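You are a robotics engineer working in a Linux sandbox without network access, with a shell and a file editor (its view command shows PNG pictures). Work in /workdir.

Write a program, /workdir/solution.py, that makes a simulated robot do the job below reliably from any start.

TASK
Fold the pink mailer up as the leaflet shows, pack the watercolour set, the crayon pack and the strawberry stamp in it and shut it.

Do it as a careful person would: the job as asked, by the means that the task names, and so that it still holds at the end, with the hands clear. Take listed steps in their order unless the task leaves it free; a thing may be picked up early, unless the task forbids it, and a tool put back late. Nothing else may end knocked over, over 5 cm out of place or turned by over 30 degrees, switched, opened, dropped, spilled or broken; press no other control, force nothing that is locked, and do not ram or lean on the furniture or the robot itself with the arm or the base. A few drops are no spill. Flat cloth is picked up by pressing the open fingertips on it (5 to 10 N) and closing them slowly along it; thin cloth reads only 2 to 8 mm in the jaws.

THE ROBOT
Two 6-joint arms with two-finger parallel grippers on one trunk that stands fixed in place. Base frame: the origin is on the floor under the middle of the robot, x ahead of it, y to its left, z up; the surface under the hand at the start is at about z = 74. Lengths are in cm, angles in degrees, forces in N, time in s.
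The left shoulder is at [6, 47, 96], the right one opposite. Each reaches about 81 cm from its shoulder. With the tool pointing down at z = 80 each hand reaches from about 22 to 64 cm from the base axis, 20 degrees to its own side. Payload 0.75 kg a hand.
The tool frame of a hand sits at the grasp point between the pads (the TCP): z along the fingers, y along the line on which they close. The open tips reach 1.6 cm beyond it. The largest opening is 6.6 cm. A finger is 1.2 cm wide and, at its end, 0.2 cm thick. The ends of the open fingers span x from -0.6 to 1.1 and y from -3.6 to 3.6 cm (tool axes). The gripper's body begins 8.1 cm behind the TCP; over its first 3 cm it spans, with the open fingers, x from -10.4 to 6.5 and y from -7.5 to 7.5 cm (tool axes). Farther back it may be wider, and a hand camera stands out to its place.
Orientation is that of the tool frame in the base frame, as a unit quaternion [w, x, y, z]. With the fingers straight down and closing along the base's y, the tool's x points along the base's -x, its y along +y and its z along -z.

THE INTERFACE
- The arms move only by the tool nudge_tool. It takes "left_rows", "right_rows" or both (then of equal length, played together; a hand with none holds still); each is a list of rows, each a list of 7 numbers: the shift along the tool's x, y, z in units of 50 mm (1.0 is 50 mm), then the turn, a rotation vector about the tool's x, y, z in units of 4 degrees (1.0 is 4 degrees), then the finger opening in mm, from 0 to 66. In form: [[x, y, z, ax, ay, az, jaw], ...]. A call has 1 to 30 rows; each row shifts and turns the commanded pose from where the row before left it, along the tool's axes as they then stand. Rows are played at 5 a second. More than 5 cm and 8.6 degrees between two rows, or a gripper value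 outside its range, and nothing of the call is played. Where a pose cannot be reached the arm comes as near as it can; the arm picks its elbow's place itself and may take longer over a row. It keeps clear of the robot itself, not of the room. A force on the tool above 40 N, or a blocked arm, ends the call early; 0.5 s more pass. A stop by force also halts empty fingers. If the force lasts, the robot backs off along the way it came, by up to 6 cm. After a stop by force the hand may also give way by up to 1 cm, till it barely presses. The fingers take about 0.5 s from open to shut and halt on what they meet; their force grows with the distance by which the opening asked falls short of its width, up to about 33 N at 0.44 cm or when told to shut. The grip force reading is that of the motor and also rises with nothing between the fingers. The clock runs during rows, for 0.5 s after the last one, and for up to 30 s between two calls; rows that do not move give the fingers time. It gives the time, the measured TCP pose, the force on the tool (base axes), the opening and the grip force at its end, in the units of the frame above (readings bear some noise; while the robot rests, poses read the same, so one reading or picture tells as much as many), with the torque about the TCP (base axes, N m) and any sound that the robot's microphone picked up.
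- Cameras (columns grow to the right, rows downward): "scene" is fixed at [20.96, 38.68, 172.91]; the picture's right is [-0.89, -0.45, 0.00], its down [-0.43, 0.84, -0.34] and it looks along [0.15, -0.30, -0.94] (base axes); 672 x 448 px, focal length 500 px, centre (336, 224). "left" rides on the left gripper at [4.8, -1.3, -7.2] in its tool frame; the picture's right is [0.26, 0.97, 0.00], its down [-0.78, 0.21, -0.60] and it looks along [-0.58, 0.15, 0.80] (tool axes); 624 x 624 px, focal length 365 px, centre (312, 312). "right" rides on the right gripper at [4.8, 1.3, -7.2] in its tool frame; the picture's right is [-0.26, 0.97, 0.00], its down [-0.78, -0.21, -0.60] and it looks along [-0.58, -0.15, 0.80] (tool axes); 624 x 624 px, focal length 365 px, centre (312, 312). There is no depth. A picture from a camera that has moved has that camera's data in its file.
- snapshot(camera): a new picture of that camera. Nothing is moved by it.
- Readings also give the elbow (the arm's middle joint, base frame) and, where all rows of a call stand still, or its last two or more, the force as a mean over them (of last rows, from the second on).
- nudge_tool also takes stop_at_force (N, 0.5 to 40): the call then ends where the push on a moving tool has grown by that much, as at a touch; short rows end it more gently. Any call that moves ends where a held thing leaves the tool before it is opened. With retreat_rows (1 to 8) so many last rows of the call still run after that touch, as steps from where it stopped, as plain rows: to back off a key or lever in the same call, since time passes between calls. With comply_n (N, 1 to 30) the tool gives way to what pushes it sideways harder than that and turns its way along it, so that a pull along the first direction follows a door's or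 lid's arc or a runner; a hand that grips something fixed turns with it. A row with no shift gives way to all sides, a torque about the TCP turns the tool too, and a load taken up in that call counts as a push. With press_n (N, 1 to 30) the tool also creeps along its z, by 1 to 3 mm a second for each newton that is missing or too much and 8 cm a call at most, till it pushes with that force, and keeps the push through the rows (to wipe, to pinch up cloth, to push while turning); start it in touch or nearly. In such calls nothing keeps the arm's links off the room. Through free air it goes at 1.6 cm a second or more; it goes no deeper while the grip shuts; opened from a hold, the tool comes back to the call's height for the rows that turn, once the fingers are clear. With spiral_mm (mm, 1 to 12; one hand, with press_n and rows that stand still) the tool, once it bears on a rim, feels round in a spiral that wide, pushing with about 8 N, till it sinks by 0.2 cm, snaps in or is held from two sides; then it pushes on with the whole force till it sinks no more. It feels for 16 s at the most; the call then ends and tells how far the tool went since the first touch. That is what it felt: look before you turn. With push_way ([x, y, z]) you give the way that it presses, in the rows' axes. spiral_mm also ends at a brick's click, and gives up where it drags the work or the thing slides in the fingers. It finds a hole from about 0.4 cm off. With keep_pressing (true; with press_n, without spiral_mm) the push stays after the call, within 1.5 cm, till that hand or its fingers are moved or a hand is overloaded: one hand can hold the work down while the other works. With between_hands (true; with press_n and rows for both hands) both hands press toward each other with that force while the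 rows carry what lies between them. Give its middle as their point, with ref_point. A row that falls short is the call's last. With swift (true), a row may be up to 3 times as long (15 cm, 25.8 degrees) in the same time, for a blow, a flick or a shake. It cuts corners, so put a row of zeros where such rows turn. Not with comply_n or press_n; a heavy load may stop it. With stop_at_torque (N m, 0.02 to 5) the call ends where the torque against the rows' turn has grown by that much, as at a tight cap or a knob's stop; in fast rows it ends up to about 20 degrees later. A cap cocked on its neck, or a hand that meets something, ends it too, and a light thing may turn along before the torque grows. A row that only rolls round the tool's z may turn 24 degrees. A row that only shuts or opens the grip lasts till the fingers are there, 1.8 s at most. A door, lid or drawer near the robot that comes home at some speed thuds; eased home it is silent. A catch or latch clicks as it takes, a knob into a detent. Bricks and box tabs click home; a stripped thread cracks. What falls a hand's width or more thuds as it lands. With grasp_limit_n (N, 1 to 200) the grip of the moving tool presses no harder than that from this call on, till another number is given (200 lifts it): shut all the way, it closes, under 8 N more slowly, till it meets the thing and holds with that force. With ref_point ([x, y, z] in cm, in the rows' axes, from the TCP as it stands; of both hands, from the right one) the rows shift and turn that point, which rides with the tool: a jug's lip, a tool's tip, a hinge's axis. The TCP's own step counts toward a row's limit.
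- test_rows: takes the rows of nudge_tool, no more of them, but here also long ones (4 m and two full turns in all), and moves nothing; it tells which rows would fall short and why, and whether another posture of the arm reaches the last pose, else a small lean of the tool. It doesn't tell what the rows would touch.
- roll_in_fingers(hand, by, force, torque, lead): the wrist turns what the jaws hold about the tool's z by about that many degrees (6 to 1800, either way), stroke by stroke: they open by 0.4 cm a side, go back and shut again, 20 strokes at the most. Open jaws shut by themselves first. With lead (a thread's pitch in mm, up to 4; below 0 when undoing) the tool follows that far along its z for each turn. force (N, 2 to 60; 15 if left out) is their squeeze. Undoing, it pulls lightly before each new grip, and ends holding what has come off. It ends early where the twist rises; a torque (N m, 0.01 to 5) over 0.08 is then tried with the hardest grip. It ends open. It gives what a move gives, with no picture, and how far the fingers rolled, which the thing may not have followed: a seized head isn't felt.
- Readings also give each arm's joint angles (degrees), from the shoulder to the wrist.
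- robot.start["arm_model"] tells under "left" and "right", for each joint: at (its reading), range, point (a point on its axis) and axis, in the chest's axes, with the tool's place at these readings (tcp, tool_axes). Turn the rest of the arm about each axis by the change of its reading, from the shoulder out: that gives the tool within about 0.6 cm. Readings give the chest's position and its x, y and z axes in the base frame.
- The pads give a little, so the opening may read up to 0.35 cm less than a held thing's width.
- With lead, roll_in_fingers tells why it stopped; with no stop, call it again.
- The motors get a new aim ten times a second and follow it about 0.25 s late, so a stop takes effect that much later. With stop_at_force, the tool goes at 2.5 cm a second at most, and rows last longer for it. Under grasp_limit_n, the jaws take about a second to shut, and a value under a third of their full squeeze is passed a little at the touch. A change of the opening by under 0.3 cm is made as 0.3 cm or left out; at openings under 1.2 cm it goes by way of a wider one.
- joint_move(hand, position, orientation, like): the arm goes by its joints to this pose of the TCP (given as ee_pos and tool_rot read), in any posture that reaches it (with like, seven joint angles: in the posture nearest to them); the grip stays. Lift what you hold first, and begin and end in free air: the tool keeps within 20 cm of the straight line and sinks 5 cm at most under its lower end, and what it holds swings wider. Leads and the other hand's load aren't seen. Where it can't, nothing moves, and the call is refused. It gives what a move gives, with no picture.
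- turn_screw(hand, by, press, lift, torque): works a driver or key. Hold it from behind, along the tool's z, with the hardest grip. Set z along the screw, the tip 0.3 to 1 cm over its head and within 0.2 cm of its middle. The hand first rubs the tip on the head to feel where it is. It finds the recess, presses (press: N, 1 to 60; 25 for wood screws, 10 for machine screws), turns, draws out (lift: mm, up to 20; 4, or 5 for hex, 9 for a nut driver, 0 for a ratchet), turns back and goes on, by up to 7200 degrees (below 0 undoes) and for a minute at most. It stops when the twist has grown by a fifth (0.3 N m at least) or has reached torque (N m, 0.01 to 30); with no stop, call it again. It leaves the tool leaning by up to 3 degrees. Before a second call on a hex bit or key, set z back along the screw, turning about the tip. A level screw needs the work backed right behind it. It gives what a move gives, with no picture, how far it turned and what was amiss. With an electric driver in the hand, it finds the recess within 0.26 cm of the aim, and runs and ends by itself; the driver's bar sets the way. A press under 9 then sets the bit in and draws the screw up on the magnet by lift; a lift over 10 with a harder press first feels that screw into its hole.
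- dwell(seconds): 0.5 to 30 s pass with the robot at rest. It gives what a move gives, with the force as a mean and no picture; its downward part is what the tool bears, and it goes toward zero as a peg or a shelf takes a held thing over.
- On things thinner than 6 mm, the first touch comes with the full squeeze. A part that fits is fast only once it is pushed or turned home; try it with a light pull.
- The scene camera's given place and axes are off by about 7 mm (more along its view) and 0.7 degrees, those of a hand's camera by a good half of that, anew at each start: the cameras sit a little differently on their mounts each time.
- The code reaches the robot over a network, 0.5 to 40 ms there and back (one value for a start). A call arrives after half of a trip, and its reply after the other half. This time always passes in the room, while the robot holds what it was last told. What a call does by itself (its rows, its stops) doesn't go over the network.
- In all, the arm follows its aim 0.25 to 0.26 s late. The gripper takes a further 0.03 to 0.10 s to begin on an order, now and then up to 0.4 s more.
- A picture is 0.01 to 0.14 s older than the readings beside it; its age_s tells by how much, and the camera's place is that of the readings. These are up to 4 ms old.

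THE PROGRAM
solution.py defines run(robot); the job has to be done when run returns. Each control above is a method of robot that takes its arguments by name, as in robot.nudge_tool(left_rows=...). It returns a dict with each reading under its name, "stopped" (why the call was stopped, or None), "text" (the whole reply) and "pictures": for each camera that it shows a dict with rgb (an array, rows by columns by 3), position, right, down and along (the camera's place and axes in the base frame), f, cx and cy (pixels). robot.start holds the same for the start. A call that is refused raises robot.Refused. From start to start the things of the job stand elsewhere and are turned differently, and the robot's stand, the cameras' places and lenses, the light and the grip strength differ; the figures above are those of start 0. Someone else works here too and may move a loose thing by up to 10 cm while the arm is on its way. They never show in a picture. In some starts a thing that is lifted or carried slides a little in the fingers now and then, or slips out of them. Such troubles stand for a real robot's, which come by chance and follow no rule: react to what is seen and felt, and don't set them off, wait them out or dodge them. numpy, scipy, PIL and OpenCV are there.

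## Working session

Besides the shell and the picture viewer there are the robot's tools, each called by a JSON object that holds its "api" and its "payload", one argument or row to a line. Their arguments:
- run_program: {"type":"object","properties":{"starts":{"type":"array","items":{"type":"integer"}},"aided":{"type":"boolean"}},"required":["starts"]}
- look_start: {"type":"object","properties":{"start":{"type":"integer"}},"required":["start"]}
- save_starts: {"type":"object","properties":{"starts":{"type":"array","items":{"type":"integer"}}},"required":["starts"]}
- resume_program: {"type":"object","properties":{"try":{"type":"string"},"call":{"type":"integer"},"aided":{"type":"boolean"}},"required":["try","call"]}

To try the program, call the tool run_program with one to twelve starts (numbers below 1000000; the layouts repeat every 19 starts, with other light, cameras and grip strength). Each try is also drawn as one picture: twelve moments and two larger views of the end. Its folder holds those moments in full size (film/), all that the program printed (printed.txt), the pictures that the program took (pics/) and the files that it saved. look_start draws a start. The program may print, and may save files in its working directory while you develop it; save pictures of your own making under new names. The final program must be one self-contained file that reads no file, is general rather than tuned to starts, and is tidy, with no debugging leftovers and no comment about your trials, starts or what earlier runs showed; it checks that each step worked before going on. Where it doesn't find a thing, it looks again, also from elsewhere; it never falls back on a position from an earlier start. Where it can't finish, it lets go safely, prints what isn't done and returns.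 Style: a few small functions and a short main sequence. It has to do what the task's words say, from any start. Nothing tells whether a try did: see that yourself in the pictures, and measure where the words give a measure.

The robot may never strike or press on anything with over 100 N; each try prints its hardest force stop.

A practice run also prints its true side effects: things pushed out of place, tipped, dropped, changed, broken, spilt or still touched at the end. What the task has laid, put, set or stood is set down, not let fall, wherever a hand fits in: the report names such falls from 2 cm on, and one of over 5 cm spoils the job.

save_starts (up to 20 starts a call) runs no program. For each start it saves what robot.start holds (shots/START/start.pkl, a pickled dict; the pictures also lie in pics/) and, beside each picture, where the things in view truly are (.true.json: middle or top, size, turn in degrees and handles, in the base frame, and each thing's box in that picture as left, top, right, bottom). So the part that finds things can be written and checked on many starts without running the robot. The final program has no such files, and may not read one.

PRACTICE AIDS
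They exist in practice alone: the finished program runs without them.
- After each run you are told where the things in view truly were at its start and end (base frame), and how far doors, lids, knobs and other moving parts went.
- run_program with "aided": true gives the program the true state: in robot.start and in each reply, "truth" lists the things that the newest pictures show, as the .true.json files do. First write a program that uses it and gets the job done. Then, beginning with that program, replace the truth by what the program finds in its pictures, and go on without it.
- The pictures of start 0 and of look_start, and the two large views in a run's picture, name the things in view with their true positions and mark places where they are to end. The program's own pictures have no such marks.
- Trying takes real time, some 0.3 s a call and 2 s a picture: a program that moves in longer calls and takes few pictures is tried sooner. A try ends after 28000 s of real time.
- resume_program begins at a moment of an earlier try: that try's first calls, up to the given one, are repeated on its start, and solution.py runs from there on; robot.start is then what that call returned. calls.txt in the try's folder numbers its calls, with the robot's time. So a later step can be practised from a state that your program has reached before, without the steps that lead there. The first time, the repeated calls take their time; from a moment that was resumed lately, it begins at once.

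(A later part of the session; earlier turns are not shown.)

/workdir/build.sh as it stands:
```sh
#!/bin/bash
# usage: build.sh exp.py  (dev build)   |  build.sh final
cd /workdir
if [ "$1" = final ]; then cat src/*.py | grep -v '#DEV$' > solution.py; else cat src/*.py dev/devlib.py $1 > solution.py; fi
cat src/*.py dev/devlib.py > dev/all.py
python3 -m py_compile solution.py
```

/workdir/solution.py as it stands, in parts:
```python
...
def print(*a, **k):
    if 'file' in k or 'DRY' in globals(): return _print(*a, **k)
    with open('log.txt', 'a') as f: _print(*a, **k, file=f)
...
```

```bash
cd /workdir && cat src/e_fold.py
```

```text
# ---------------------------------------------------------------- holding and moving the mailer

CLEAR_OF_LID = -1.5  # u at which an upright hand's camera misses the lid
FRICTION = 0.55  # of card on the table
TOLERANCE = (1.3, 1.3, 4.5)  # of the mailer's place


def take_hold(rig, arm, free, contact, step):
    """Bring a hand through poses in free air and on into touch, unless it's there already."""
    if np.linalg.norm(contact[-1].p - arm.goal().p) > 1.5:
        back_off(rig, arm)
        rig.approach({arm: free})
        rig.move({arm: contact}, step)


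def hold(rig, arm, mailer, spot, lean=45, jaw=20):
    """Press the mailer on the table at (u, v), the hand leaning out to its own side."""
    pose = mailer.touch((*spot, CARD), leaning(-90 * arm.side, lean), X * arm.side, jaw, 0, -10 * Z)
    take_hold(rig, arm, [*way_out(arm, pose)[::-1], pose.shifted(Z)], [pose.shifted(0), pose], 0.5)


def hold_bottom(rig, arm, mailer):
    hold(rig, arm, mailer, (-0.6, -4.5 + 2 * arm.side), 32, 52)


def hold_ears(rig, mailer):
    """Lay the left hand's fingers across the two left ears and draw these together, which raises front and back wall."""
    def across(height, jaw=OPEN, load=0, u=0.35):
        return mailer.touch((u, 8.6 - load / 25, height), leaning(-93, 72), X, jaw, 0, -load * Z)

    arm, draw = rig.left, [across(6.9), across(6.35, OPEN, 5), across(6.1, 54, 6, 0.2)]
    take_hold(rig, arm, [across(13).backed(5), across(8.2)], draw, 0.3)
    set_walls(rig, mailer, 86, 2.5)  # the creases keep part of this, and the next draw takes less force
    rig.move({arm: [arm.goal().shifted(2.2 * Z), across(7.6), *draw]}, 0.3)


def set_walls(rig, mailer, angle, tolerance):
    """Bring front and back wall to this angle by the held ears: the hand's roll levels them, its opening moves both."""
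    arm = rig.left
    for tries in range(8):
        front, back = wall_angles(View(rig, arm), mailer)
        if max(abs(front - angle), abs(back - angle)) < tolerance + tries / 7:
            return
        pose, wider = arm.goal(), np.clip(front + back - 2 * angle, -12, 12)
        wider = np.sign(wider) * max(abs(wider), 3.2) * (abs(wider) > tolerance)
        rolled = pose._replace(tool=pose.tool @ rot(Z, np.clip((back - front) * 24 / pose.jaw, -10, 10)))
        rolled = pose if arm.joints(rolled.p, rolled.tool @ rot(Z, 1)) is None else rolled
        drawn = rolled._replace(p=pose.p + 0.035 * wider * Z, jaw=np.clip(pose.jaw + wider, 13, OPEN))
        if abs(rolled.tool[2, 1]) > sin(30) or drawn.p[2] < TABLE + 5.6:
            break
        rig.move({arm: [rolled, drawn, drawn]})
    raise Trouble("front and back wall can't be stood upright")


def bear_down(rig, arm, mailer, load=10):
    """Lay the fingers across a side wall and press on it."""
    def across(height, push=0):
        return mailer.touch((-3, 8.5 * arm.side, height), leaning(-90 * arm.side, 60), X * arm.side, 20, 0, -push * Z)

    take_hold(rig, arm, [across(10).backed(8), across(7.5)], [across(6.3), across(6, load), across(6, load)], 0.7)


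def astride(arm, mailer, height, jaw, load=0):
    """The pose with the fingers on both sides of a wall: the right hand's on the right wall, the left's on the front wall."""
    spot, across = ((CLEAR_OF_LID, -10.45), -Y) if arm.side < 0 else ((-7, 4.5), X)
    return mailer.touch((*spot, height), -Z, across, jaw, 0, -load * Z)


def grip_wall(rig, arm, mailer):
    """Take a wall in the hand and hold the mailer down by it."""
    above, around = astride(arm, mailer, 10, 40), astride(arm, mailer, 4.5, 40)
    take_hold(rig, arm, [above.shifted(vec(-4, -6, 4) if arm.side < 0 else 4 * Y + 4 * Z), above],
              [around, *[around._replace(jaw=SHUT)] * 3, astride(arm, mailer, 4.5, SHUT, 10 if arm.side < 0 else 3)], 1)


def carry(rig, mailer, goal):
    """Slide the mailer to (x, y, yaw) by its right wall or, where that is unfinished or out of reach, by its front wall."""
    by_right = "front" not in mailer.loose and rig.right.joints(*astride(rig.right, mailer, 11, 40)[:2]) is not None
    arm = rig.right if by_right else rig.left
    let_go(rig, rig.other(arm))
    grip_wall(rig, arm, mailer)
    rig.move({arm: [astride(arm, mailer, 4.5, SHUT, 3)]})
    mailer.state.update(zip(PLACE, goal))
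    rig.move({arm: [astride(arm, mailer, 4.5, SHUT, load) for load in (3, 10 if by_right else 3)]})
    if not by_right:
        let_go(rig, arm)


def slide(rig, mailer, goal, load=7):
    """Slide the mailer to (x, y, yaw) with both hands' fingertips, each on the first spot that it can follow."""
    def dragging(arm, spot):
        frames = (mailer.but(dict(zip(PLACE, place))).frame() for place in places)
        points = np.array([origin + turn @ vec(spot[0], spot[1] * arm.side, CARD - TABLE) for origin, turn in frames])
        headings = np.degrees(np.arctan2(points[:, 1] - 47 * arm.side, points[:, 0] - 30))
        return [Mailer(0, 0, 0).touch(point, leaning(heading, 42), level(heading + 90), 12, 0,
                                      load * (FRICTION * way / max(np.linalg.norm(way), 0.1) - Z))
                for point, heading, way in zip(points, headings, np.gradient(points, axis=0))]

    spots = [(1, 15)] if mailer.state["back"] > 15 else [(9, 14), (2, 16), (12, 7), (21, 7), (-3, 22)]
    places = np.linspace([mailer.state[name] for name in PLACE], goal, 7)
    paths = {arm: max((dragging(arm, spot) for spot in spots), key=lambda path: all(map(arm.at_ease, path)))
             for arm in rig.arms}
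    back_off(rig, *rig.arms)
    rig.approach({arm: [*way_out(arm, path[0])[::-1], path[0].shifted(Z)] for arm, path in paths.items()})
    rig.move({arm: [path[0].shifted(0), path[0]._replace(push=-load * Z)] for arm, path in paths.items()}, 0.5)
    rig.move(paths)
    where(rig, mailer, "slid")  #DEV
    mailer.state.update(zip(PLACE, goal))
    let_go(rig, *rig.arms)


def bring(rig, mailer, goal):
    """See to it that the mailer lies at (x, y, yaw), unless its lid hangs over the walls by which it is moved."""
    for _ in range(5):
        placed = np.all(np.abs(np.subtract([mailer.state[name] for name in PLACE], goal)) < TOLERANCE)
        if placed or mailer.state["lid"] > 25 and mailer.state["tuck"] > 25:
            return
        (slide if mailer.state["outer", -1] < 15 else carry)(rig, mailer, goal)
        look(rig, mailer)
    raise Trouble("the mailer doesn't slide into place")


# ---------------------------------------------------------------- folding

class Lever:
    """Poses in which the trailing finger of an open hand pries up a panel by its edge."""

    def __init__(self, mailer, name, edge, aside=0, finger=1):
        _, hinge, axis, _ = PANELS[name]
        self.mailer, self.out, self.finger = mailer, np.cross(Z, axis), finger
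        self.start = max(mailer.state[name], 0)
        self.radius = (vec(*edge, 0) - hinge) @ self.out
        self.hinge = vec(*edge, 0) - self.radius * self.out
        self.fingers = rot(self.out, aside) @ (-cos(8) * Z - sin(8) * self.out)

    def at(self, angle, below=0.0, squeeze=0.0, down=0.0, off=0.0):
        """With the edge at this angle, the fingertip lower than it and `off` farther out, squeezing along the panel."""
        way, normal = cos(angle) * self.out + sin(angle) * Z, cos(angle) * Z - sin(angle) * self.out
        point = self.hinge + self.radius * way + below * self.fingers + off * self.out
        lift = 2 * normal if squeeze and not down else 0
        return self.mailer.touch(point, self.fingers, self.out * self.finger, OPEN, self.finger, lift - squeeze * way - down * Z)

    def pry(self, rig, arm, end):
        """Take up the edge and raise it. Off the table only the friction of a hard squeeze can do that."""
        start = self.start if self.start > 6 else 0
        below, held = min(self.radius * sin(start), 1.5), rig.other(arm).goal()
        down, squeeze = (4, 8) if below < 0.6 else (0, 5)
        rig.approach({arm: [self.at(start, -12, off=-3), self.at(start, -3, off=-0.5),
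                            self.at(start, min(below, self.radius * sin(start) - 1.2), off=1)]})
        stroke = [self.at(start, below, 0, down, 0.7), self.at(start, below, squeeze, down)] + [
            self.at(angle, below, np.interp(angle, (45, 80), (squeeze, 1))) for angle in np.linspace(start, end, 13)[1:]]
        rig.move({arm: stroke, rig.other(arm): [held._replace(push=held.push * Z - pose.push * (0.25, 0.25, 0))
                                                for pose in stroke]}, 0.4)
        rig.wait(2)

    def leave(self, rig, arm, angle):
        """Let the panel spring back from this angle and go up."""
        rig.move({arm: [self.at(0.8 * angle, 1), self.at(0.5 * angle, 1, off=1), self.at(0.5 * angle, -3, off=0.5),
                        self.at(0.5 * angle, -10, off=-3)]})


def pry_wing(rig, arm, mailer):
    """Pry the left wing up, to serve as a handle for the lid and the back wall."""
    lever = Lever(mailer, ("wing", 1), (20.5, 15.53))
    end = 40 if lever.start < 8 else 85
    hold(rig, rig.right, mailer, (19.5, -7.5))
    lever.pry(rig, arm, end)
    lever.leave(rig, arm, end)


def swing_back_wall(rig, arm, mailer, angle=148):
    """Take the left wing and swing the lid with the back wall up to this angle."""
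    start, wing, lid = mailer.state["back"], max(mailer.state["wing", 1], 14), mailer.state["lid"]

    def grip(back, jaw=SHUT, lead=0, bend=0):
        left = np.interp(back, (start, start + 55), (1, 0))
        swung = mailer.but({"back": back, "lid": lid * left, ("wing", 1): wing * left + bend})
        pose = swung.pinch(("wing", 1), (22, 14), -Y, Z, jaw)
        return pose._replace(tool=rot(mailer.frame()[1][:, 1], lead) @ pose.tool)

    hold(rig, rig.right, mailer, (4.5, -19))
    rig.approach({arm: [grip(start, 40).backed(10), grip(start, 40).backed(4)]})
    rig.move({arm: [grip(start, 40), *[grip(start)] * 3]})
    rig.move({arm: [grip(back, SHUT, -8) for back in np.linspace(start, angle, 20)[1:]]}, 0.8)
    rig.wait(6)
    rest, wing = 0.55 * angle, wing * (angle < 120)
    rig.move({arm: [grip(back) for back in np.linspace(angle, rest + 20, 6)]})
    if not wing:  # the handle isn't needed any more: bend it flat again, out of the side flap's way
        rig.move({arm: [grip(rest + 20, bend=bend) for bend in (-14, -28)]})
        rig.wait(2)
    rig.move({arm: [grip(rest), grip(rest, 45), grip(rest, 45).backed(8)]})
    mailer.state.update({"back": rest, "lid": 4, ("wing", 1): 16 if wing else 4})


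def start_back_wall(rig, arm, mailer):
    swing_back_wall(rig, arm, mailer, 105)


def pry_front_wall(rig, arm, mailer):
    lever = Lever(mailer, "front", (-13.3, -3.5))
    end = 40 if lever.start < 8 else 85
    hold(rig, rig.right, mailer, (2, -6.5))
    lever.pry(rig, arm, end)
    lever.leave(rig, arm, end)


def push_front_wall(rig, arm, mailer):
    """Push the front wall so far over that it stays upright."""
    lever = Lever(mailer, "front", (-13.3, -2.3), 21)
    hold(rig, rig.right, mailer, (2.5, -9.5))
    lever.pry(rig, arm, 143)
    rig.wait(4)
    rig.move({arm: [lever.at(angle, 1.5) for angle in (120, 100, 80, 65)] + [lever.at(65, -7)]})
    mailer.state.update({"front": 84, ("front ear", 1): -9, ("front ear", -1): -9})


def turn_ear(rig, arm, mailer, wall, angle=148):
    """Push an ear round its crease with one finger of the open hand, well past square."""
    ear, end = (wall + " ear", arm.side), 1 if wall == "back" else -1

    def push(turned, off=0.4):
        state = {ear: turned, wall: np.interp(turned, (0, 90), (mailer.state[wall], 90))}
        turn, shift = mailer.but({**dict.fromkeys(PLACE, 0), **state}).placements()[ear]
        point = shift + turn @ vec(8.8 * end, 14.8 * arm.side, -off) - TABLE * Z
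        heading = arm.side * np.interp(turned, (-20, 0, 40, 140), (-78, -92, -92, -84 + 8 * end))
        lean = 42 if wall == "back" else np.interp(turned, (-20, 60), (22, 42))
        return mailer.touch(point, leaning(heading, lean), level(heading - 90), OPEN, -arm.side * end)

    start, off = (0, 3) if wall == "back" else (-20, 3.5)  # pushing the front wall over bends its ears outward
    if mailer.state[ear] > 45:
        start, off = 35, 1.5
    rig.approach({arm: [push(start, off).backed(10), push(start, off)]})
    rig.move({arm: [push(turned) for turned in np.linspace(start, angle, 13)]}, 0.8)
    rig.wait(4)
    rig.move({arm: [push(turned) for turned in np.linspace(angle, 70, 6)] + [push(70).backed(10)]})
    mailer.state[ear] = 82


def turn_ears(rig, arm, mailer):
    hold_bottom(rig, rig.other(arm), mailer)
    for wall in ("front", "back"):
        if mailer.state[wall + " ear", arm.side] < EAR_IN:
            turn_ear(rig, arm, mailer, wall)


def push_ears(rig, arm, mailer):
    """Nudge both ears of a side in with the open hand, lest they stand over the side flap."""
    def beside(v, w=3.4):
        return mailer.touch((0.4, v * arm.side, w), leaning(0, 24), X * arm.side, 34)

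    rig.approach({arm: [beside(18, 11), beside(14.5)]})
    rig.move({arm: [beside(9.4), beside(9.4), beside(13), beside(18, 11)]}, 0.7)


def bend_lid_back(rig, arm, mailer):
    """Push the open lid backward, so that it doesn't lean into the hands' way."""
    def push(angle, off=0):
        turn, shift = mailer.but({**dict.fromkeys(PLACE, 0), "lid": angle}).placements()["lid"]
        return mailer.touch(shift + turn @ vec(22, 4, CARD + off) - TABLE * Z, leaning(-30, 62), -Y, 12)

    near = push(mailer.state["lid"], 2.5)
    rig.approach({arm: [near.backed(8).shifted(9 * Y), near]})
    rig.move({arm: [push(-20)]}, 0.6)
    rig.wait(2)
    rig.move({arm: [near, near.backed(8).shifted(9 * Y)]})
    mailer.state["lid"] = 0
    truth(rig, "bent", None)  #DEV


def hold_for_flap(rig, arm, mailer):
    if arm is rig.right:
        return hold_bottom(rig, rig.left, mailer)
    grip_wall(rig, rig.right, mailer)
    if mailer.state["lid"] > 5:
        bend_lid_back(rig, arm, mailer)


def kink_flap(rig, arm, mailer):
    """Pry up the inner wall at the end of a side flap, so that its edge stays off the table."""
    lever = Lever(mailer, ("inner", arm.side), (-1, 24.87 * arm.side), 0, arm.side)
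    hold_for_flap(rig, arm, mailer)
    lever.pry(rig, arm, 55)
    lever.leave(rig, arm, 55)
    mailer.state["inner", arm.side] = 20


def lift_flap(rig, arm, mailer):
    """Slip the lower finger of the open hand under a side flap and stand it up."""
    def under(angle, radius=11.5):
        point = -1, arm.side * (HALF_WIDTH + radius * cos(angle)), 0.25 + radius * sin(angle)
        return mailer.touch(point, leaning(-90 * arm.side, np.interp(angle, (0, 40), (44, 55))), Y, OPEN, arm.side)

    hold_for_flap(rig, arm, mailer)
    if arm is rig.left:  # holding these ears down may have spread them
        push_ears(rig, arm, mailer)
        truth(rig, "ears", None)  #DEV
    rig.approach({arm: [under(30, 21), under(5, 15.2)]})
    rig.move({arm: [under(0, 14.6), under(0, 12.6)]}, 0.5)
    rig.move({arm: [under(angle) for angle in range(10, 91, 10)]}, 0.7)
    rig.wait(2)
    rig.move({arm: [under(80), under(60), under(40, 14), under(40, 22)]})
    mailer.state["outer", arm.side] = 36


def seat_tabs(rig, arm, mailer, pose):
    """Squeeze a rolled wall, then draw it down through a light grip, till its tabs click."""
    heard = rig.clicks
    for squeeze in (6, 6, 5, 8):
        if arm is rig.right:
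            set_walls(rig, mailer, 88.3, 2)
        rig.move({arm: [pose(9.8, 1.7, 0, 13), *[pose(10.45, 1.7, 0, SHUT)] * 3]}, 0.3)
        truth(rig, "squeezed", arm); where(rig, rig.m, "", arm)  #DEV
        if arm.width < 0.6:
            raise Trouble("the fingers missed the side wall")
        with suppress(Trouble):
            rig.move({arm: [pose(10.45, 1.7, 0, SHUT)] * 2 + [pose(10.45, 0.7, 0, SHUT)._replace(push=-2 * squeeze * Z)] * 3},
                     0.2, grasp_limit_n=squeeze)
        truth(rig, "seated", arm); where(rig, rig.m, "", arm)  #DEV
        rig.move({arm: [pose(9.7, 0.7, 0, 15)] * 2}, grasp_limit_n=200)
        if rig.clicks > heard:
            return


def roll_over(rig, arm, mailer):
    """One finger rolls the inner wall over the ears and pushes its foot home; the other keeps the outer wall upright."""
    s = arm.side

    def pose(v, w, lean, jaw):  # v and w are those of the leading fingertip
        return mailer.touch((CLEAR_OF_LID, v * s, w), leaning(-90 * s, lean), -Y, jaw, s)

    def poses(*path):
        return [pose(*point) for point in path]

    if mailer.state["top", s] + mailer.state["inner", s] > 75:  # it has been rolled and has sprung back
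        rig.approach({arm: poses((20, 15, 28, 66), (14, 8.6, 28, 66))})
        over = poses((9, 8.4, 28, 66), (7.2, 8, 26, 56))
    else:
        rig.approach({arm: poses((26, 15, 16, 30), (25.5, 5, 16, 30))})
        rig.move({arm: poses((22.5, 5.2, 16, 40), (19.5, 7, 19, 55), (16.5, 8.6, 22, 66))}, 0.8)
        if globals().get("VERBOSE"): truth(rig, "up", None); where(rig, mailer, "")  #DEV
        over = poses((13, 9.6, 26, 66), (10.3, 9.7, 26, 66), (8.8, 9.2, 24, 60), (7.8, 8, 20, 50))
    rig.move({arm: over}, 0.5)
    if globals().get("VERBOSE"): truth(rig, "over", None); where(rig, mailer, "")  #DEV
    if arm is rig.right:  # only now, when the flap is past the lid's wing
        set_walls(rig, mailer, 87.8, 1.6)
    rig.move({arm: poses((7.6, 6.6, 15, 42), (7.7, 5.2, 10, 37), (7.8, 4, 5, 35), (7.4, 1.3, 0, 38))}, 0.5)
    mailer.state.update({("outer", s): 52, ("top", s): 45, ("inner", s): 65})
    truth(rig, "low", arm); where(rig, mailer, "", arm)  #DEV
    seat_tabs(rig, arm, mailer, pose)
    rig.move({arm: poses((7.3, 1.6, 3, 42), (7.3, 3.6, 10, 46), (6.8, 6, 22, 58), (7, 8.8, 26, 66), (9, 12, 26, 66))}, 0.7)


def roll_side(rig, arm, mailer):
    """Make a side wall; it holds once its tabs have clicked."""
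    s, heard = arm.side, rig.clicks
    if mailer.state["outer", s] < 18:  # it has been flattened again
        lift_flap(rig, arm, mailer)
    if arm is rig.right:
        hold_ears(rig, mailer)
    else:
        grip_wall(rig, rig.right, mailer)
    if globals().get("VERBOSE"): truth(rig, "held", None); where(rig, mailer, "")  #DEV
    if mailer.state["outer", s] > 80:  # its tabs stick halfway
        bear_down(rig, arm, mailer, 14)
        back_off(rig, arm)
    if rig.clicks == heard:
        roll_over(rig, arm, mailer)
    if rig.clicks > heard:
        locked = {"front": 88, "back": 88, **{(name, s): 90 for name in ("outer", "top", "inner", "front ear", "back ear")}}
        mailer.state.update({**locked, ("tabs", s): 2})
        mailer.loose = [name for name in mailer.loose if name not in locked]
        bear_down(rig, arm, mailer, 14)
    back_off(rig, arm)
```

```bash
cd /workdir && cat src/f_pack.py src/g_shut.py src/h_main.py
```

```text
# ---------------------------------------------------------------- packing

BOARD = TABLE + 0.9
HANDY = vec(42, -26, 0)  # where the right hand works with the most room
BESIDE = vec(36, -24, TABLE + 9)  # on the way from the board to the mailer


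class Hue(NamedTuple):
    middle: float
    spread: float
    strength: float  # the least saturation at the middle
    glow: float = 40  # the least brightness


class Thing(NamedTuple):
    name: str
    size: tuple  # length, width, height
    hue: Hue
    patch: tuple  # size of what shows that hue
    spot: tuple  # u, v and the heading of its length in the mailer
    aside: float = 0  # lowered this far to the left of its spot, it nudges its neighbour along


RED, YELLOW, GREEN, BLUE = Hue(2, 35, 0.55, 105), Hue(58, 26, 0.3), Hue(125, 90, 0.45), Hue(219, 35, 0.55)
# The things lie close together in the middle, for the lid's wings need the room along the side walls.
THINGS = (Thing("watercolour set", (11, 5, 1.6), BLUE, (11, 5, 1.6), (0, -4.1, 0)),
          Thing("crayon pack", (9.2, 5.4, 1.7), YELLOW, (9.2, 5.4, 1.7), (0, 1, 0), 1.8),
          Thing("strawberry stamp", (4.5, 4.5, 1.8), RED, (2.6, 2.6, 0), (-1.9, 5.8, -90), 1))


def hue_plan(view, hue, middle, reach, scale):
    """Seen from above at the height of `middle`: 1 on what has this hue, 0 on other print, glare and the robot, else below 0."""
    h, s, v = cv2.split(cv2.cvtColor(view.plan(view.rgb, middle[2], middle, reach, scale).astype(np.float32), cv2.COLOR_RGB2HSV))
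    own = (s * (1 - np.abs(wrap(h - hue.middle)) / hue.spread) > hue.strength) & (v > hue.glow)
    own = cv2.morphologyEx(own.astype(np.uint8), cv2.MORPH_CLOSE, np.ones((int(0.8 * scale) * 2 + 1,) * 2))
    return np.where(own, 1, np.where((s > 0.7) | (s < 0.12) | (v < 55), 0, -0.5)).astype(np.float32)


def locate(views, thing, guess, reach, headings=range(0, 180, 3), scale=8):
    """Seek a thing round a guess at its top's middle. Gives that point, its heading and how well it matches."""
    rim = 7
    plans = [hue_plan(view, thing.hue, guess, reach + rim, scale) for view in views]
    box = np.array([(a, b, c) for a in (-0.5, 0.5) for b in (-0.5, 0.5) for c in (0, -1)]) * thing.patch
    best = guess, 0, 0
    for heading in headings:
        match, area = 0, 0
        for view, plan in zip(views, plans):
            rays = guess + box @ rot(Z, heading).T - view.place
            corners = view.place + rays * (guess[2] - view.place[2]) / rays[:, 2:] - guess + rim
            shape = np.zeros((2 * rim * scale + 1,) * 2, np.float32)
            cv2.fillConvexPoly(shape, cv2.convexHull(np.round(corners[:, 1::-1] * scale * 8).astype(np.int32)), 1, shift=3)
            halo = cv2.dilate(shape, np.ones((scale + 1,) * 2)) - shape
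            match, area = match + cv2.matchTemplate(plan, shape - 0.5 * halo, cv2.TM_CCORR), area + shape.sum()
        _, score, _, (column, row) = cv2.minMaxLoc(match)
        if score / area > best[2]:
            best = guess + vec(row / scale - reach, column / scale - reach, 0), heading, score / area
    return best


def inside(mailer, point):
    origin, turn = mailer.frame()
    return np.all(np.abs(turn.T @ (point - origin))[:2] < (HALF_DEPTH, HALF_WIDTH))


def find(rig, arm, mailer, thing):
    """Where a thing lies outside the mailer, roughly: the scene camera looks first, then the hand's from several places."""
    for place in (None, (34, -24), (34, -40), (48, -32), (46, -22)):
        if place:
            rig.approach({arm: [Pose(vec(*place, 104), axes(leaning(0, 25), Y), OPEN)] * 2})
        top, heading, match = locate([View(rig, place and arm)], thing, vec(42, -15, BOARD + thing.size[2]), 40,
                                     range(0, 180, 10), 3)
        print("find", thing.name, top.round(1), heading, round(match, 2))  #DEV
        if match > 0.28 and not inside(mailer, top):
            return top, heading
    raise Trouble(f"the {thing.name} isn't in view")


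def inspect(rig, arm, thing, guess, turned):
    """From close by: the middle of the thing's top and its heading."""
    matches = {}
    for height, aside in ((14, -1), (11, 5), (7, 2)):
        rig.approach({arm: [holding(guess + (height - thing.size[2]) * Z + aside * level(turned), turned, OPEN)] * 2})
        view = View(rig, arm)
        matches[view] = locate([view], thing, guess, 4, range(0, 180, 10), 4)[2]
    views = [view for view, match in matches.items() if match >= 0.75 * max(matches.values())]  # without glare
    top, heading, match = locate(views, thing, guess, 4)
    print("inspect", top.round(2), heading, round(match, 2), np.round(list(matches.values()), 2))  #DEV
    if match < 0.4:
        raise Trouble(f"the {thing.name} isn't where it seemed to be")
    if thing.hue == RED:  # the berry is printed off the middle and askew; its leaves tell how
        berry, leaves = (np.argwhere(hue_plan(views[-1], hue, top, 2.5, 10) > 0.5) / 10 - 2.5 for hue in (RED, GREEN))
        if min(len(berry), len(leaves)) > 30:
            way = leaves.mean(0) - berry.mean(0)
            top, heading = top + vec(*berry.mean(0) + 0.28 * way, 0), np.degrees(np.arctan2(way[1], way[0])) - 109
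    beside = top + np.outer((-1, 1), level(heading + 90)) * (thing.size[1] / 2 + 0.9) - thing.size[2] * Z
    red, _, blue = (sample(views[-1].rgb[..., i], views[-1].project(beside)) for i in range(3))
    return vec(*top[:2], (TABLE if np.all(blue > red) else BOARD) + thing.size[2]), heading


def holding(foot, heading, jaw):
    """The upright pose that holds a thing whose underside has its middle at `foot`."""
    return Pose(foot + 1.85 * Z - 0.7 * level(heading), axes(-Z, level(heading - 90)), jaw)


def grasp_heading(arm, thing, top, heading):
    """The best way round for the hand to take a thing, clear of the robot and the mailer; None if there is none."""
    options = []
    for turned in heading + np.arange(0, 360, 90 if thing.size[0] == thing.size[1] else 180):
        pose = holding(top - thing.size[2] * Z, turned, OPEN)
        if arm.at_ease(pose):
            options.append(((HAND_OUTLINE @ pose.tool[1]).max(), turned))
    return min(options)[1] if options else None


def drag_closer(rig, arm, thing, top, heading):
    """Reach over a thing and draw it, with both fingertips behind it, to where the hand can take it."""
    way = unit((HANDY - top) * (1, 0.3, 0))
    distance = next((d for d in range(15) if grasp_heading(arm, thing, top + way * d, heading) is not None), 15)
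    x, y, _ = top - way * (max(np.abs(way @ rot(Z, heading)) @ thing.size / 2, 3) + 2.3)
    short = max(CHEST + 2.2 - x, 0)  # where the robot's front leaves no room behind it, the tips bear on its top
    point = x + short, y, BOARD - TABLE + np.interp(short, (0, 1.2), (0.7, thing.size[2] - 0.45))
    start = Mailer(0, 0, 0).touch(point, -cos(34) * Z - sin(34) * way, Y - way[1] * way, 26)
    end = start.shifted(way * (distance + 3.5))
    rig.approach({arm: [start.backed(12), start.backed(3)]})
    rig.move({arm: [start, end, end.shifted(2 * Z - way), end.backed(12)]}, 0.5)
    park(rig, arm)


def pick(rig, arm, mailer, thing):
    """Find a thing, take it and lift it. Gives a picture of it in the jaws, or None if it had to be drawn closer first."""
    top, heading = find(rig, arm, mailer, thing)
    turned = grasp_heading(arm, thing, top, heading)
    if turned is not None:
        top, heading = inspect(rig, arm, thing, top, turned)
        turned = grasp_heading(arm, thing, top, heading)
    if turned is None:
        return drag_closer(rig, arm, thing, top, heading)
    grip = holding(top - thing.size[2] * Z, turned, OPEN)
    rig.approach({arm: [grip.shifted(7 * Z), grip.shifted(2.5 * Z)]})
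    rig.move({arm: [grip]}, 0.5)
    where(rig, rig.m, "around", arm)  #DEV
    rig.move({arm: [grip._replace(jaw=SHUT)] * 3})
    print("width", arm.width)  #DEV
    if abs(arm.width - thing.size[1]) > 0.5:
        raise Trouble(f"the fingers missed the {thing.name}")
    taken = View(rig, arm)
    rig.move({arm: [grip._replace(jaw=SHUT).shifted(8 * Z)]})
    return taken


def slippage(before, after, thing):
    """How far the print of a held thing has shifted along the tool's x between two pictures."""
    def colours(view, shift):
        p, tool = forward(view.arm.side, view.read + view.arm.offset)
        x, y = np.mgrid[-2:2:0.1, -1.8:1.8:0.1].reshape(2, -1)
        pixels = view.project(p + np.c_[x + 0.7 + shift, y, np.full_like(x, 1.85 - thing.size[2])] @ tool.T)
        rgb = np.array([sample(view.rgb[..., i], pixels) for i in range(3)])
        return (rgb - rgb.min(0)) / (np.ptp(rgb, axis=0) + 30)

    return min(np.arange(-2, 2.1, 0.1), key=lambda shift: np.abs(colours(after, shift) - colours(before, 0)).mean())


def put(rig, arm, mailer, thing, taken):
    """Set the thing in the jaws down on its spot in the mailer."""
    origin, turn = mailer.frame()
    u, v, heading = thing.spot + vec(0, 0, mailer.state["yaw"])
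    slid = 0

    def at(height, jaw=SHUT, aside=0, nearer=0):
        return holding(origin + turn @ vec(u - nearer, v + aside, height) - slid * level(heading), heading, jaw)

    rig.approach({arm: [holding(BESIDE, thing.spot[2], SHUT), at(9, nearer=2), at(8.5, SHUT, thing.aside, 1)]})
    slid = slippage(taken, View(rig, arm), thing)
    print("in hand", round(slid, 2), arm.width)  #DEV
    if arm.width < thing.size[1] - 0.5:
        raise Trouble(f"the {thing.name} has slipped out")
    rig.move({arm: [at(8, SHUT, thing.aside), at(0.7, SHUT, thing.aside), at(0.7), at(CARD - 0.15)]}, 0.5)
    where(rig, mailer, "down", arm)  #DEV
    height, jaw = arm.pose()[0][2] - at(0).p[2], min(10 * arm.width + 9, OPEN)
    rig.move({arm: [at(height), *[at(height, jaw)] * 3, at(8, jaw), at(9, OPEN, nearer=2)]})


def packed(rig, arm, mailer, thing):
    """Look into the mailer from above: does the thing lie in it?"""
    origin, turn = mailer.frame()
    above = Pose(origin + turn @ vec(-2.5, 0, 14), turn @ axes(leaning(0, 15), -Y), OPEN)
    rig.approach({arm: [above] * 2})
    top, _, match = locate([View(rig, arm)], thing, origin + (CARD + thing.size[2]) * Z, 10, range(0, 180, 6), 5)
    print("packed", (turn.T @ (top - origin)).round(1), round(match, 2)); items(rig, mailer)  #DEV
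    rig.move({arm: [above.shifted(vec(-2, -14, 2))]}, 2)
    return match > 0.35 and inside(mailer, top)


def pack(rig, mailer, thing):
    """Move a thing into the mailer, again if need be, till the hand's camera shows it there."""
    arm, carried, done = rig.right, False, False
    for _ in range(8):
        with attempt(rig):
            bring(rig, mailer, FOR_PACKING)
            let_go(rig, *rig.arms)
            taken = pick(rig, arm, mailer, thing)
            if taken:
                carried = True
                put(rig, arm, mailer, thing, taken)
        with attempt(rig):
            done = carried and packed(rig, arm, mailer, thing)
            park(rig, arm)
        look(rig, mailer)
        if done:
            return
    raise Trouble(f"the {thing.name} can't be packed")


# ---------------------------------------------------------------- shutting

def crease_tuck(rig, arm, mailer, angle=112):
    """Pinch the tuck flap from the side and roll it over."""
    def grip(turned, jaw=SHUT):
        return mailer.but({"tuck": turned}).pinch("tuck", (29.1, 8.3 * arm.side), level(-100 * arm.side), Z * arm.side, jaw)

    start, rest = mailer.state["tuck"], 0.52 * angle
    bear_down(rig, rig.other(arm), mailer)
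    rig.approach({arm: [grip(start, 50).backed(12), grip(start, 50).backed(5)]})
    rig.move({arm: [grip(start, 50), *[grip(start)] * 3]})
    rig.move({arm: [grip(turned) for turned in np.linspace(start, angle, 9)]})
    rig.wait(2)
    rig.move({arm: [grip(turned) for turned in np.linspace(angle, rest, 4)] + [grip(rest, 40), grip(rest, 40).backed(10)]})
    mailer.state["tuck"] = rest


def fold_wing(rig, arm, mailer, angle=168):
    """Push a wing round with the front finger till the jaws squeeze it against the lid."""
    s = arm.side

    def push(turned, off=0.15):
        turn, shift = mailer.but({**dict.fromkeys(PLACE, 0), ("wing", s): turned}).placements()["wing", s]
        point = shift + turn @ vec(18.8, 14 * s, -off * (turned < 140)) - TABLE * Z
        return mailer.touch(point, leaning(-90 * s, 78), -X * s, np.interp(turned, (110, 180), (OPEN, 5)), s)

    start = np.clip(mailer.state["wing", s] - 10, 0, 70)
    bear_down(rig, rig.other(arm), mailer)
    rig.approach({arm: [push(start, 2).backed(12), push(start, 2).backed(4)]})
    rig.move({arm: [push(start, 2)] + [push(turned) for turned in np.linspace(start, angle, 14)]}, 0.7)
    rig.wait(4)
    rig.move({arm: [push(turned) for turned in np.linspace(angle, 80, 7)] + [push(80).backed(10)]})
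    mailer.state["wing", s] = 92


def close_lid(rig, arm, mailer):
    """Squeeze the corner of lid and tuck flap from the side, lead the flap in behind the front wall and press the lid home."""
    s, inward = arm.side, -arm.side * mailer.frame()[1][:, 1]

    def corner(lid, tuck, off=0.0, load=0.0):
        placed = mailer.but({"lid": lid, "tuck": tuck}).placements()
        on_flap, apex, on_lid = (placed[name][1] + placed[name][0] @ vec(u, 7.3 * s, 0)
                                 for name, u in (("tuck", 29.5), ("lid", 26.15), ("lid", 22.8)))
        into = unit(on_flap + on_lid - 2 * apex)
        tool = axes(cos(23) * inward + sin(23) * into, (on_flap - on_lid) * s)
        return Pose((on_flap + on_lid) / 2 - off * into - tool @ vec(-0.35, 0, 1.6), tool,
                    min(10 * np.linalg.norm(on_flap - on_lid), OPEN), -load * Z)

    def on_top(height, load=0):
        return mailer.touch((-2.5, 7.3 * s, height), leaning(-90 * s, 58), -X * s, OPEN, -s, (0, 0, -load))

    lid, tuck = mailer.state["lid"], mailer.state["tuck"]
    let_go(rig, rig.other(arm))
    rig.approach({arm: [corner(lid, tuck, 2).backed(8), corner(lid, tuck, 1.5)]})
    rig.move({arm: [corner(lid, tuck), corner(lid, 80, 0, 1.5), corner(lid + 3, 100, 0, 3), corner(lid + 8, 118, 0, 3)]}, 0.4)
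    truth(rig, "wrapped", None); where(rig, mailer, rig.reply.get("right_finger_force"), arm)  #DEV
    rig.move({arm: [corner(angle, 118, 0, 2.5) for angle in np.linspace(lid + 8, 50, 6)]}, 0.6)
    truth(rig, "over", None); where(rig, mailer, rig.reply.get("right_finger_force"), arm)  #DEV
    rig.move({arm: [corner(angle, 118, 0, 2.5)._replace(jaw=27) for angle in (50, 50, 50, 60, 72)]}, 0.5, grasp_limit_n=6)
    truth(rig, "in", None); where(rig, mailer, "", arm)  #DEV
    if arm.pose()[0][2] > arm.goal().p[2] + 1:
        rig.move({arm: [corner(60, 100), corner(40, 80), corner(20, 60, 1.5)]}, grasp_limit_n=200)
        raise Trouble("the tuck flap has met the front wall")
    rig.move({arm: [on_top(9.2, 1.5)]}, 0.4, grasp_limit_n=200)
    truth(rig, "taken", None); where(rig, mailer, "", arm)  #DEV
    rig.move({arm: [on_top(7.1, 2), on_top(7, 7)]}, 0.4)
    rig.wait(8)
    truth(rig, "pressed", None); where(rig, mailer, "", arm)  #DEV
    rig.move({arm: [on_top(7.3), on_top(10), on_top(16).backed(8)]})
    mailer.state.update(lid=90, tuck=90)


# ---------------------------------------------------------------- the job

EAR_IN = 62
# Places (x, y, yaw) of the mailer at which both hands reach what they need.
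FOR_WING, FOR_WALLS, FOR_RIGHT, FOR_LEFT = (28.5, 12.5, -6), (41, 12.5, -1), (35, 11.5, -6), (42, 0.5, 15)
FOR_PACKING, FOR_LID = (32, 0, 25), (39, 0, 0)

# Where, with which hand, what to do, and how far which creases have to stay folded after it.
FOLDING = (
    (FOR_WING, "left", pry_wing, {("wing", 1): 38}),
    (FOR_WING, "left", start_back_wall, {"back": 28}),
    (FOR_WALLS, "left", pry_front_wall, {"front": 12}),
    (FOR_WALLS, "left", push_front_wall, {"front": 74}),
    (FOR_WALLS, "left", swing_back_wall, {"back": 70}),
    (FOR_WALLS, "left", turn_ears, {("front ear", 1): EAR_IN, ("back ear", 1): EAR_IN}),
    (FOR_WALLS, "right", turn_ears, {("front ear", -1): EAR_IN, ("back ear", -1): EAR_IN}),
    (FOR_RIGHT, "right", kink_flap, {("inner", -1): 11}),
    (FOR_RIGHT, "right", lift_flap, {("outer", -1): 18}),
    (FOR_RIGHT, "right", roll_side, {("outer", -1): 80, ("inner", -1): 80, ("tabs", -1): 2}),
    (FOR_LEFT, "left", kink_flap, {("inner", 1): 11}),
    (FOR_LEFT, "left", lift_flap, {("outer", 1): 18}),
    (FOR_LEFT, "left", roll_side, {("outer", 1): 80, ("inner", 1): 80, ("tabs", 1): 2}))
SHUTTING = (
    (FOR_LID, "left", fold_wing, {("wing", 1): 84}),
    (FOR_LID, "right", crease_tuck, {"tuck": 45}),
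    (FOR_LID, "right", fold_wing, {("wing", -1): 84}),
    (FOR_LID, "right", close_lid, {"lid": 84}))


def fold(rig, mailer, place, hand, action, wanted):
    """Do one step of the leaflet, again if need be, till the cameras show that it holds."""
    arm = getattr(rig, hand)
    rig.left.vigour = rig.right.vigour = 1.0
    for tries in range(5):
        if all(mailer.state[name] >= angle for name, angle in wanted.items()):
            return
        if tries == 4:
            raise Trouble(f"{action.__name__.replace('_', ' ')} with the {hand} hand doesn't work")
        with attempt(rig):
            bring(rig, mailer, place)
            back_off(rig, arm)
            action(rig, arm, mailer)
            park(rig, arm)
        look(rig, mailer, *wanted)


def run(robot):
    rig, left_to_do = Rig(robot), "folding, packing and shutting"
    try:
        mailer = get_ready(rig)
        for step in FOLDING:
            fold(rig, mailer, *step)
        left_to_do = "packing and shutting"
        for thing in THINGS:
            pack(rig, mailer, thing)
        left_to_do = "shutting"
        for step in SHUTTING:
            fold(rig, mailer, *step)
        print("The mailer is folded, packed and shut.")
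    except (Trouble, robot.Refused) as trouble:
        print(f"Not done: {left_to_do}, because {trouble}")
    with suppress(Trouble, robot.Refused):
        let_go(rig, *rig.arms)
```

```bash
cd /workdir && ./build.sh final && wc -l solution.py && grep -n "DEV\|truth\|where(\|dump_views\|record(\|report(\|failed(\|items(rig\|walls_seen\|VERBOSE\|open(" solution.py; python3 -m pyflakes solution.py 2>&1 | head; python3 - <<'E'
import ast,builtins
src=open('/workdir/solution.py').read()
t=ast.parse(src)
defined=set(dir(builtins))
for n in ast.walk(t):
    if isinstance(n,(ast.FunctionDef,ast.ClassDef)): defined.add(n.name)
    elif isinstance(n,ast.Name) and isinstance(n.ctx,ast.Store): defined.add(n.id)
    elif isinstance(n,ast.arg): defined.add(n.arg)
    elif isinstance(n,(ast.Import,ast.ImportFrom)):
        for a in n.names: defined.add((a.asname or a.name).split('.')[0])
    elif isinstance(n,ast.ExceptHandler) and n.name: defined.add(n.name)
used={n.id for n in ast.walk(t) if isinstance(n,ast.Name) and isinstance(n.ctx,ast.Load)}
print("undefined",used-defined)
attrs={n.attr for n in ast.walk(t) if isinstance(n,ast.Attribute)}
print("unused",[d for d in defined-set(dir(builtins)) if d not in used and d not in attrs])
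print("max line", max(map(len,src.splitlines())))
E
```

```text
1451 solution.py
456:        return np.where(pink > 0.04, 1, -1).astype(np.float32) * clear
463:        pixels = np.where(self.depth(points)[..., None] > 1, self.project(points), -9).astype(np.float32)
597:    votes = view.plan(np.where(pink > 0.05, 1, -1).astype(np.float32) * clear, TABLE, middle, reach, scale)
1151:    return np.where(own, 1, np.where((s > 0.7) | (s < 0.12) | (v < 55), 0, -0.5)).astype(np.float32)
1204:        berry, leaves = (np.argwhere(hue_plan(views[-1], hue, top, 2.5, 10) > 0.5) / 10 - 2.5 for hue in (RED, GREEN))
python3.13: No module named pyflakes
undefined set()
unused ['__init__', 'run', 'HEIGHT', '_']
max line 129
```

```bash
cd /workdir && grep -n "HEIGHT" -r src dev/*.py | grep -v "dev/all.py" | head; cp solution.py backup_final_v1.py
```

```text
src/c_vision.py:5:HALF_DEPTH, HALF_WIDTH, HEIGHT = 6.65, 10.83, 6.8
```

{"api": "run_program", "payload": {
  "starts": [100,101,102,103,104,105,106,107,108,109,110,111]
}}

```text
start 100: the program ran to its end; ended at 1345 s after 520 calls; force stops 1, the hardest at 40 N; side effects: none; picture: runs/113_start100/film.png
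truly, at the start (base frame, cm): pink mailer middle [31.0, 2.2, 74.1], turned -102.0 degrees; watercolour set middle [52.5, -29.1, 75.7], turned -86.0 degrees; pink mailer inside top [31.4, 2.2, 74.3], turned -102.0 degrees; crayon pack middle [43.7, -30.0, 75.7], turned -81.0 degrees; strawberry stamp middle [61.2, -28.2, 75.8], turned -79.0 degrees; prize board middle [52.5, -29.1, 74.4], turned -84.0 degrees; pink mailer front wall middle [21.2, 4.4, 74.1], turned to 0.0 degrees (shut 90.0, open 0.0); pink mailer back wall middle [40.9, 0.1, 74.1], turned to -0.0 degrees (shut 90.0, open 0.0); pink mailer right outer wall middle [28.0, -11.7, 74.1], turned to 0.0 degrees (shut 90.0, open 0.0); pink mailer right front ear middle [18.5, -8.8, 74.1], turned to -0.0 degrees (shut 90.0, open 0.0); pink mailer right wall top middle [27.2, -15.3, 74.1], turned to 0.0 degrees (shut 90.0, open 0.0); pink mailer right back ear middle [37.9, -13.1, 74.1], turned to 0.0 degrees (shut 90.0, open 0.0); pink mailer left outer wall middle [34.1, 16.2, 74.1], turned to 0.0 degrees (shut 90.0, open 0.0); pink mailer left front ear middle [24.2, 17.5, 74.1], turned to -0.0 degrees (shut 90.0, open 0.0); pink mailer right lid wing middle [48.0, -14.0, 74.1], turned to 0.0 degrees (shut 90.0, open 0.0); pink mailer left back ear middle [43.6, 13.3, 74.1], turned to 0.0 degrees (shut 90.0, open 0.0)
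truly, at the end (base frame, cm): pink mailer middle [39.6, 0.2, 74.1], turned -85.0 degrees; prize board middle [52.5, -29.1, 74.4], turned -84.0 degrees; pink mailer left wall top middle [38.7, 10.7, 80.9], turned to 94.8 degrees (shut 90.0, open 0.0); pink mailer right wall top middle [40.5, -10.3, 80.9], turned to 93.3 degrees (shut 90.0, open 0.0); pink mailer left outer wall middle [38.7, 11.0, 77.6], turned to 89.6 degrees (shut 90.0, open 0.0); pink mailer right outer wall middle [40.5, -10.6, 77.6], turned to 89.6 degrees (shut 90.0, open 0.0); pink mailer left inner wall middle [38.7, 10.3, 77.5], turned to 84.6 degrees (shut 90.0, open 0.0); pink mailer left lid wing middle [38.8, 9.7, 78.2], turned to 94.1 degrees (shut 90.0, open 0.0); pink mailer right inner wall middle [40.4, -9.9, 77.6], turned to 86.1 degrees (shut 90.0, open 0.0); pink mailer right lid wing middle [40.4, -9.0, 78.2], turned to 100.3 degrees (shut 90.0, open 0.0)
truly, parts that move: pink mailer front wall turns from 90 (shut) to 0 (open) degrees: 0 at the start, 0 to 153.2 on the way, 89.2 at the end; pink mailer back wall turns from 90 (shut) to 0 (open) degrees: -0 at the start, -0 to 91.1 on the way, 91.1 at the end; pink mailer right outer wall turns from 90 (shut) to 0 (open) degrees: 0 at the start, -2.8 to 90.4 on the way, 89.6 at the end; pink mailer right front ear turns from 90 (shut) to 0 (open) degrees: -0 at the start, -51.8 to 145.9 on the way, 89.6 at the end; pink mailer right wall top turns from 90 (shut) to 0 (open) degrees: 0 at the start, -1 to 98.4 on the way, 93.3 at the end; pink mailer right back ear turns from 90 (shut) to 0 (open) degrees: 0 at the start, -4.7 to 141.3 on the way, 89.6 at the end; pink mailer left outer wall turns from 90 (shut) to 0 (open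) degrees: 0 at the start, 0 to 90.4 on the way, 89.6 at the end; pink mailer left front ear turns from 90 (shut) to 0 (open) degrees: -0 at the start, -51.8 to 145.7 on the way, 89.6 at the end
Starting over: stopped in row 8 (left hand): the force on the tool passed its limit at 40 N (the readings are from after the stop); the commanded pose is now the measured one
Starting over: the fingers missed the crayon pack
The mailer is folded, packed and shut.

start 101: the program ran to its end; ended at 1206 s after 464 calls; force stops 0; side effects: none; picture: runs/113_start101/film.png
truly, at the start (base frame, cm): pink mailer middle [26.9, 7.5, 74.1], turned -105.0 degrees; watercolour set middle [37.8, -31.5, 75.7], turned -177.0 degrees; pink mailer inside top [27.3, 7.4, 74.3], turned -105.0 degrees; crayon pack middle [37.0, -22.7, 75.7], turned -172.0 degrees; strawberry stamp middle [38.6, -40.2, 75.8], turned -170.0 degrees; pink mailer back wall middle [36.6, 4.9, 74.1], turned to -0.0 degrees (shut 90.0, open 0.0); pink mailer lid middle [46.2, 2.4, 74.1], turned to 0.0 degrees (shut 90.0, open 0.0); pink mailer right back ear middle [33.0, -8.1, 74.1], turned to 0.0 degrees (shut 90.0, open 0.0); pink mailer right lid wing middle [43.1, -9.5, 74.1], turned to 0.0 degrees (shut 90.0, open 0.0); pink mailer right outer wall middle [23.2, -6.2, 74.1], turned to 0.0 degrees (shut 90.0, open 0.0); pink mailer left back ear middle [39.9, 18.0, 74.1], turned to 0.0 degrees (shut 90.0, open 0.0); pink mailer left lid wing middle [49.4, 14.2, 74.1], turned to 0.0 degrees (shut 90.0, open 0.0); pink mailer right wall top middle [22.3, -9.9, 74.1], turned to 0.0 degrees (shut 90.0, open 0.0); pink mailer left outer wall middle [30.5, 21.3, 74.1], turned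 to 0.0 degrees (shut 90.0, open 0.0); pink mailer front wall middle [17.2, 10.1, 74.1], turned to 0.0 degrees (shut 90.0, open 0.0); pink mailer tuck flap middle [55.4, 0.0, 74.1], turned to -0.0 degrees (shut 90.0, open 0.0)
truly, at the end (base frame, cm): prize board middle [37.8, -31.5, 74.4], turned -175.0 degrees; pink mailer right wall top middle [39.3, -10.7, 80.9], turned to 93.1 degrees (shut 90.0, open 0.0); pink mailer left wall top middle [38.3, 10.3, 80.9], turned to 94.0 degrees (shut 90.0, open 0.0); pink mailer right outer wall middle [39.4, -11.0, 77.6], turned to 89.6 degrees (shut 90.0, open 0.0); pink mailer left outer wall middle [38.2, 10.6, 77.6], turned to 89.6 degrees (shut 90.0, open 0.0); pink mailer right inner wall middle [39.3, -10.3, 77.6], turned to 86.3 degrees (shut 90.0, open 0.0); pink mailer right lid wing middle [39.3, -9.7, 78.2], turned to 93.5 degrees (shut 90.0, open 0.0); pink mailer left inner wall middle [38.3, 9.9, 77.6], turned to 85.3 degrees (shut 90.0, open 0.0); pink mailer left lid wing middle [38.3, 9.3, 78.2], turned to 93.9 degrees (shut 90.0, open 0.0)
truly, parts that move: pink mailer back wall turns from 90 (shut) to 0 (open) degrees: -0 at the start, -0.1 to 91.1 on the way, 91.1 at the end; pink mailer lid turns from 90 (shut) to 0 (open) degrees: 0 at the start, -15 to 90.9 on the way, 90.9 at the end; pink mailer right back ear turns from 90 (shut) to 0 (open) degrees: 0 at the start, -3 to 139.6 on the way, 89.6 at the end; pink mailer right lid wing turns from 90 (shut) to 0 (open) degrees: 0 at the start, -1.5 to 165.2 on the way, 93.5 at the end; pink mailer right outer wall turns from 90 (shut) to 0 (open) degrees: 0 at the start, -1.6 to 90.9 on the way, 89.6 at the end; pink mailer left back ear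 turns from 90 (shut) to 0 (open) degrees: 0 at the start, -3 to 141.4 on the way, 89.6 at the end; pink mailer left lid wing turns from 90 (shut) to 0 (open) degrees: 0 at the start, -27.2 to 162.8 on the way, 93.9 at the end; pink mailer right wall top turns from 90 (shut) to 0 (open) degrees: 0 at the start, -1 to 98.9 on the way, 93.1 at the end
The mailer is folded, packed and shut.

start 102: the program ran to its end; ended at 1449 s after 615 calls; force stops 0; side effects: none; picture: runs/113_start102/film.png
truly, at the start (base frame, cm): pink mailer middle [30.4, 13.6, 74.1], turned -61.0 degrees; watercolour set middle [40.6, -24.7, 75.7], turned -81.0 degrees; pink mailer inside top [30.7, 13.7, 74.3], turned -61.0 degrees; crayon pack middle [31.9, -26.4, 75.7], turned -76.0 degrees; strawberry stamp middle [49.2, -23.1, 75.8], turned -74.0 degrees; pink mailer right front ear middle [28.3, -3.1, 74.1], turned to -0.0 degrees (shut 90.0, open 0.0); pink mailer front wall middle [21.6, 8.6, 74.1], turned to 0.0 degrees (shut 90.0, open 0.0); pink mailer right outer wall middle [37.3, 1.1, 74.1], turned to 0.0 degrees (shut 90.0, open 0.0); pink mailer right wall top middle [39.2, -2.1, 74.1], turned to 0.0 degrees (shut 90.0, open 0.0); prize board middle [40.6, -24.7, 74.4], turned -79.0 degrees; pink mailer right inner wall middle [41.0, -5.3, 74.1], turned to 0.0 degrees (shut 90.0, open 0.0); pink mailer right back ear middle [45.6, 6.6, 74.1], turned to 0.0 degrees (shut 90.0, open 0.0); pink mailer back wall middle [39.1, 18.5, 74.1], turned to -0.0 degrees (shut 90.0, open 0.0); pink mailer left front ear middle [15.1, 20.5, 74.1], turned to -0.0 degrees (shut 90.0, open 0.0); pink mailer left outer wall middle [23.4, 26.0, 74.1], turned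 to 0.0 degrees (shut 90.0, open 0.0); pink mailer left wall top middle [21.6, 29.2, 74.1], turned to 0.0 degrees (shut 90.0, open 0.0)
truly, at the end (base frame, cm): prize board middle [40.6, -24.7, 74.4], turned -79.0 degrees; pink mailer right wall top middle [40.0, -10.6, 80.9], turned to 93.5 degrees (shut 90.0, open 0.0); pink mailer left wall top middle [38.2, 10.3, 80.9], turned to 92.8 degrees (shut 90.0, open 0.0); pink mailer right outer wall middle [40.0, -10.9, 77.6], turned to 89.6 degrees (shut 90.0, open 0.0); pink mailer left outer wall middle [38.1, 10.7, 77.6], turned to 89.6 degrees (shut 90.0, open 0.0); pink mailer right inner wall middle [40.0, -10.2, 77.6], turned to 85.9 degrees (shut 90.0, open 0.0); pink mailer left lid wing middle [38.2, 9.6, 78.2], turned to 89.2 degrees (shut 90.0, open 0.0); pink mailer left inner wall middle [38.2, 10.0, 77.6], turned to 86.6 degrees (shut 90.0, open 0.0); pink mailer right lid wing middle [39.9, -9.5, 78.2], turned to 96.6 degrees (shut 90.0, open 0.0)
truly, parts that move: pink mailer right front ear turns from 90 (shut) to 0 (open) degrees: -0 at the start, -33.1 to 141.2 on the way, 89.6 at the end; pink mailer front wall turns from 90 (shut) to 0 (open) degrees: 0 at the start, 0 to 148.3 on the way, 89.3 at the end; pink mailer right outer wall turns from 90 (shut) to 0 (open) degrees: 0 at the start, -1 to 90.9 on the way, 89.6 at the end; pink mailer right wall top turns from 90 (shut) to 0 (open) degrees: 0 at the start, -1 to 98.4 on the way, 93.5 at the end; pink mailer right inner wall turns from 90 (shut) to 0 (open) degrees: 0 at the start, 0 to 109.5 on the way, 85.9 at the end; pink mailer right back ear turns from 90 (shut) to 0 (open) degrees: 0 at the start, -2.6 to 139.8 on the way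, 89.6 at the end; pink mailer back wall turns from 90 (shut) to 0 (open) degrees: -0 at the start, -0 to 91.1 on the way, 91.1 at the end; pink mailer left front ear turns from 90 (shut) to 0 (open) degrees: -0 at the start, -33.1 to 144.2 on the way, 89.6 at the end
Starting over: the fingers missed the watercolour set
Starting over: the fingers missed the watercolour set
Starting over: the fingers missed the watercolour set
Starting over: the fingers missed the watercolour set
Starting over: the fingers missed the watercolour set
Starting over: the fingers missed the watercolour set
The mailer is folded, packed and shut.

start 103: the program ran to its end; ended at 1263 s after 483 calls; force stops 1, the hardest at 40 N; side effects: none; picture: runs/113_start103/film.png
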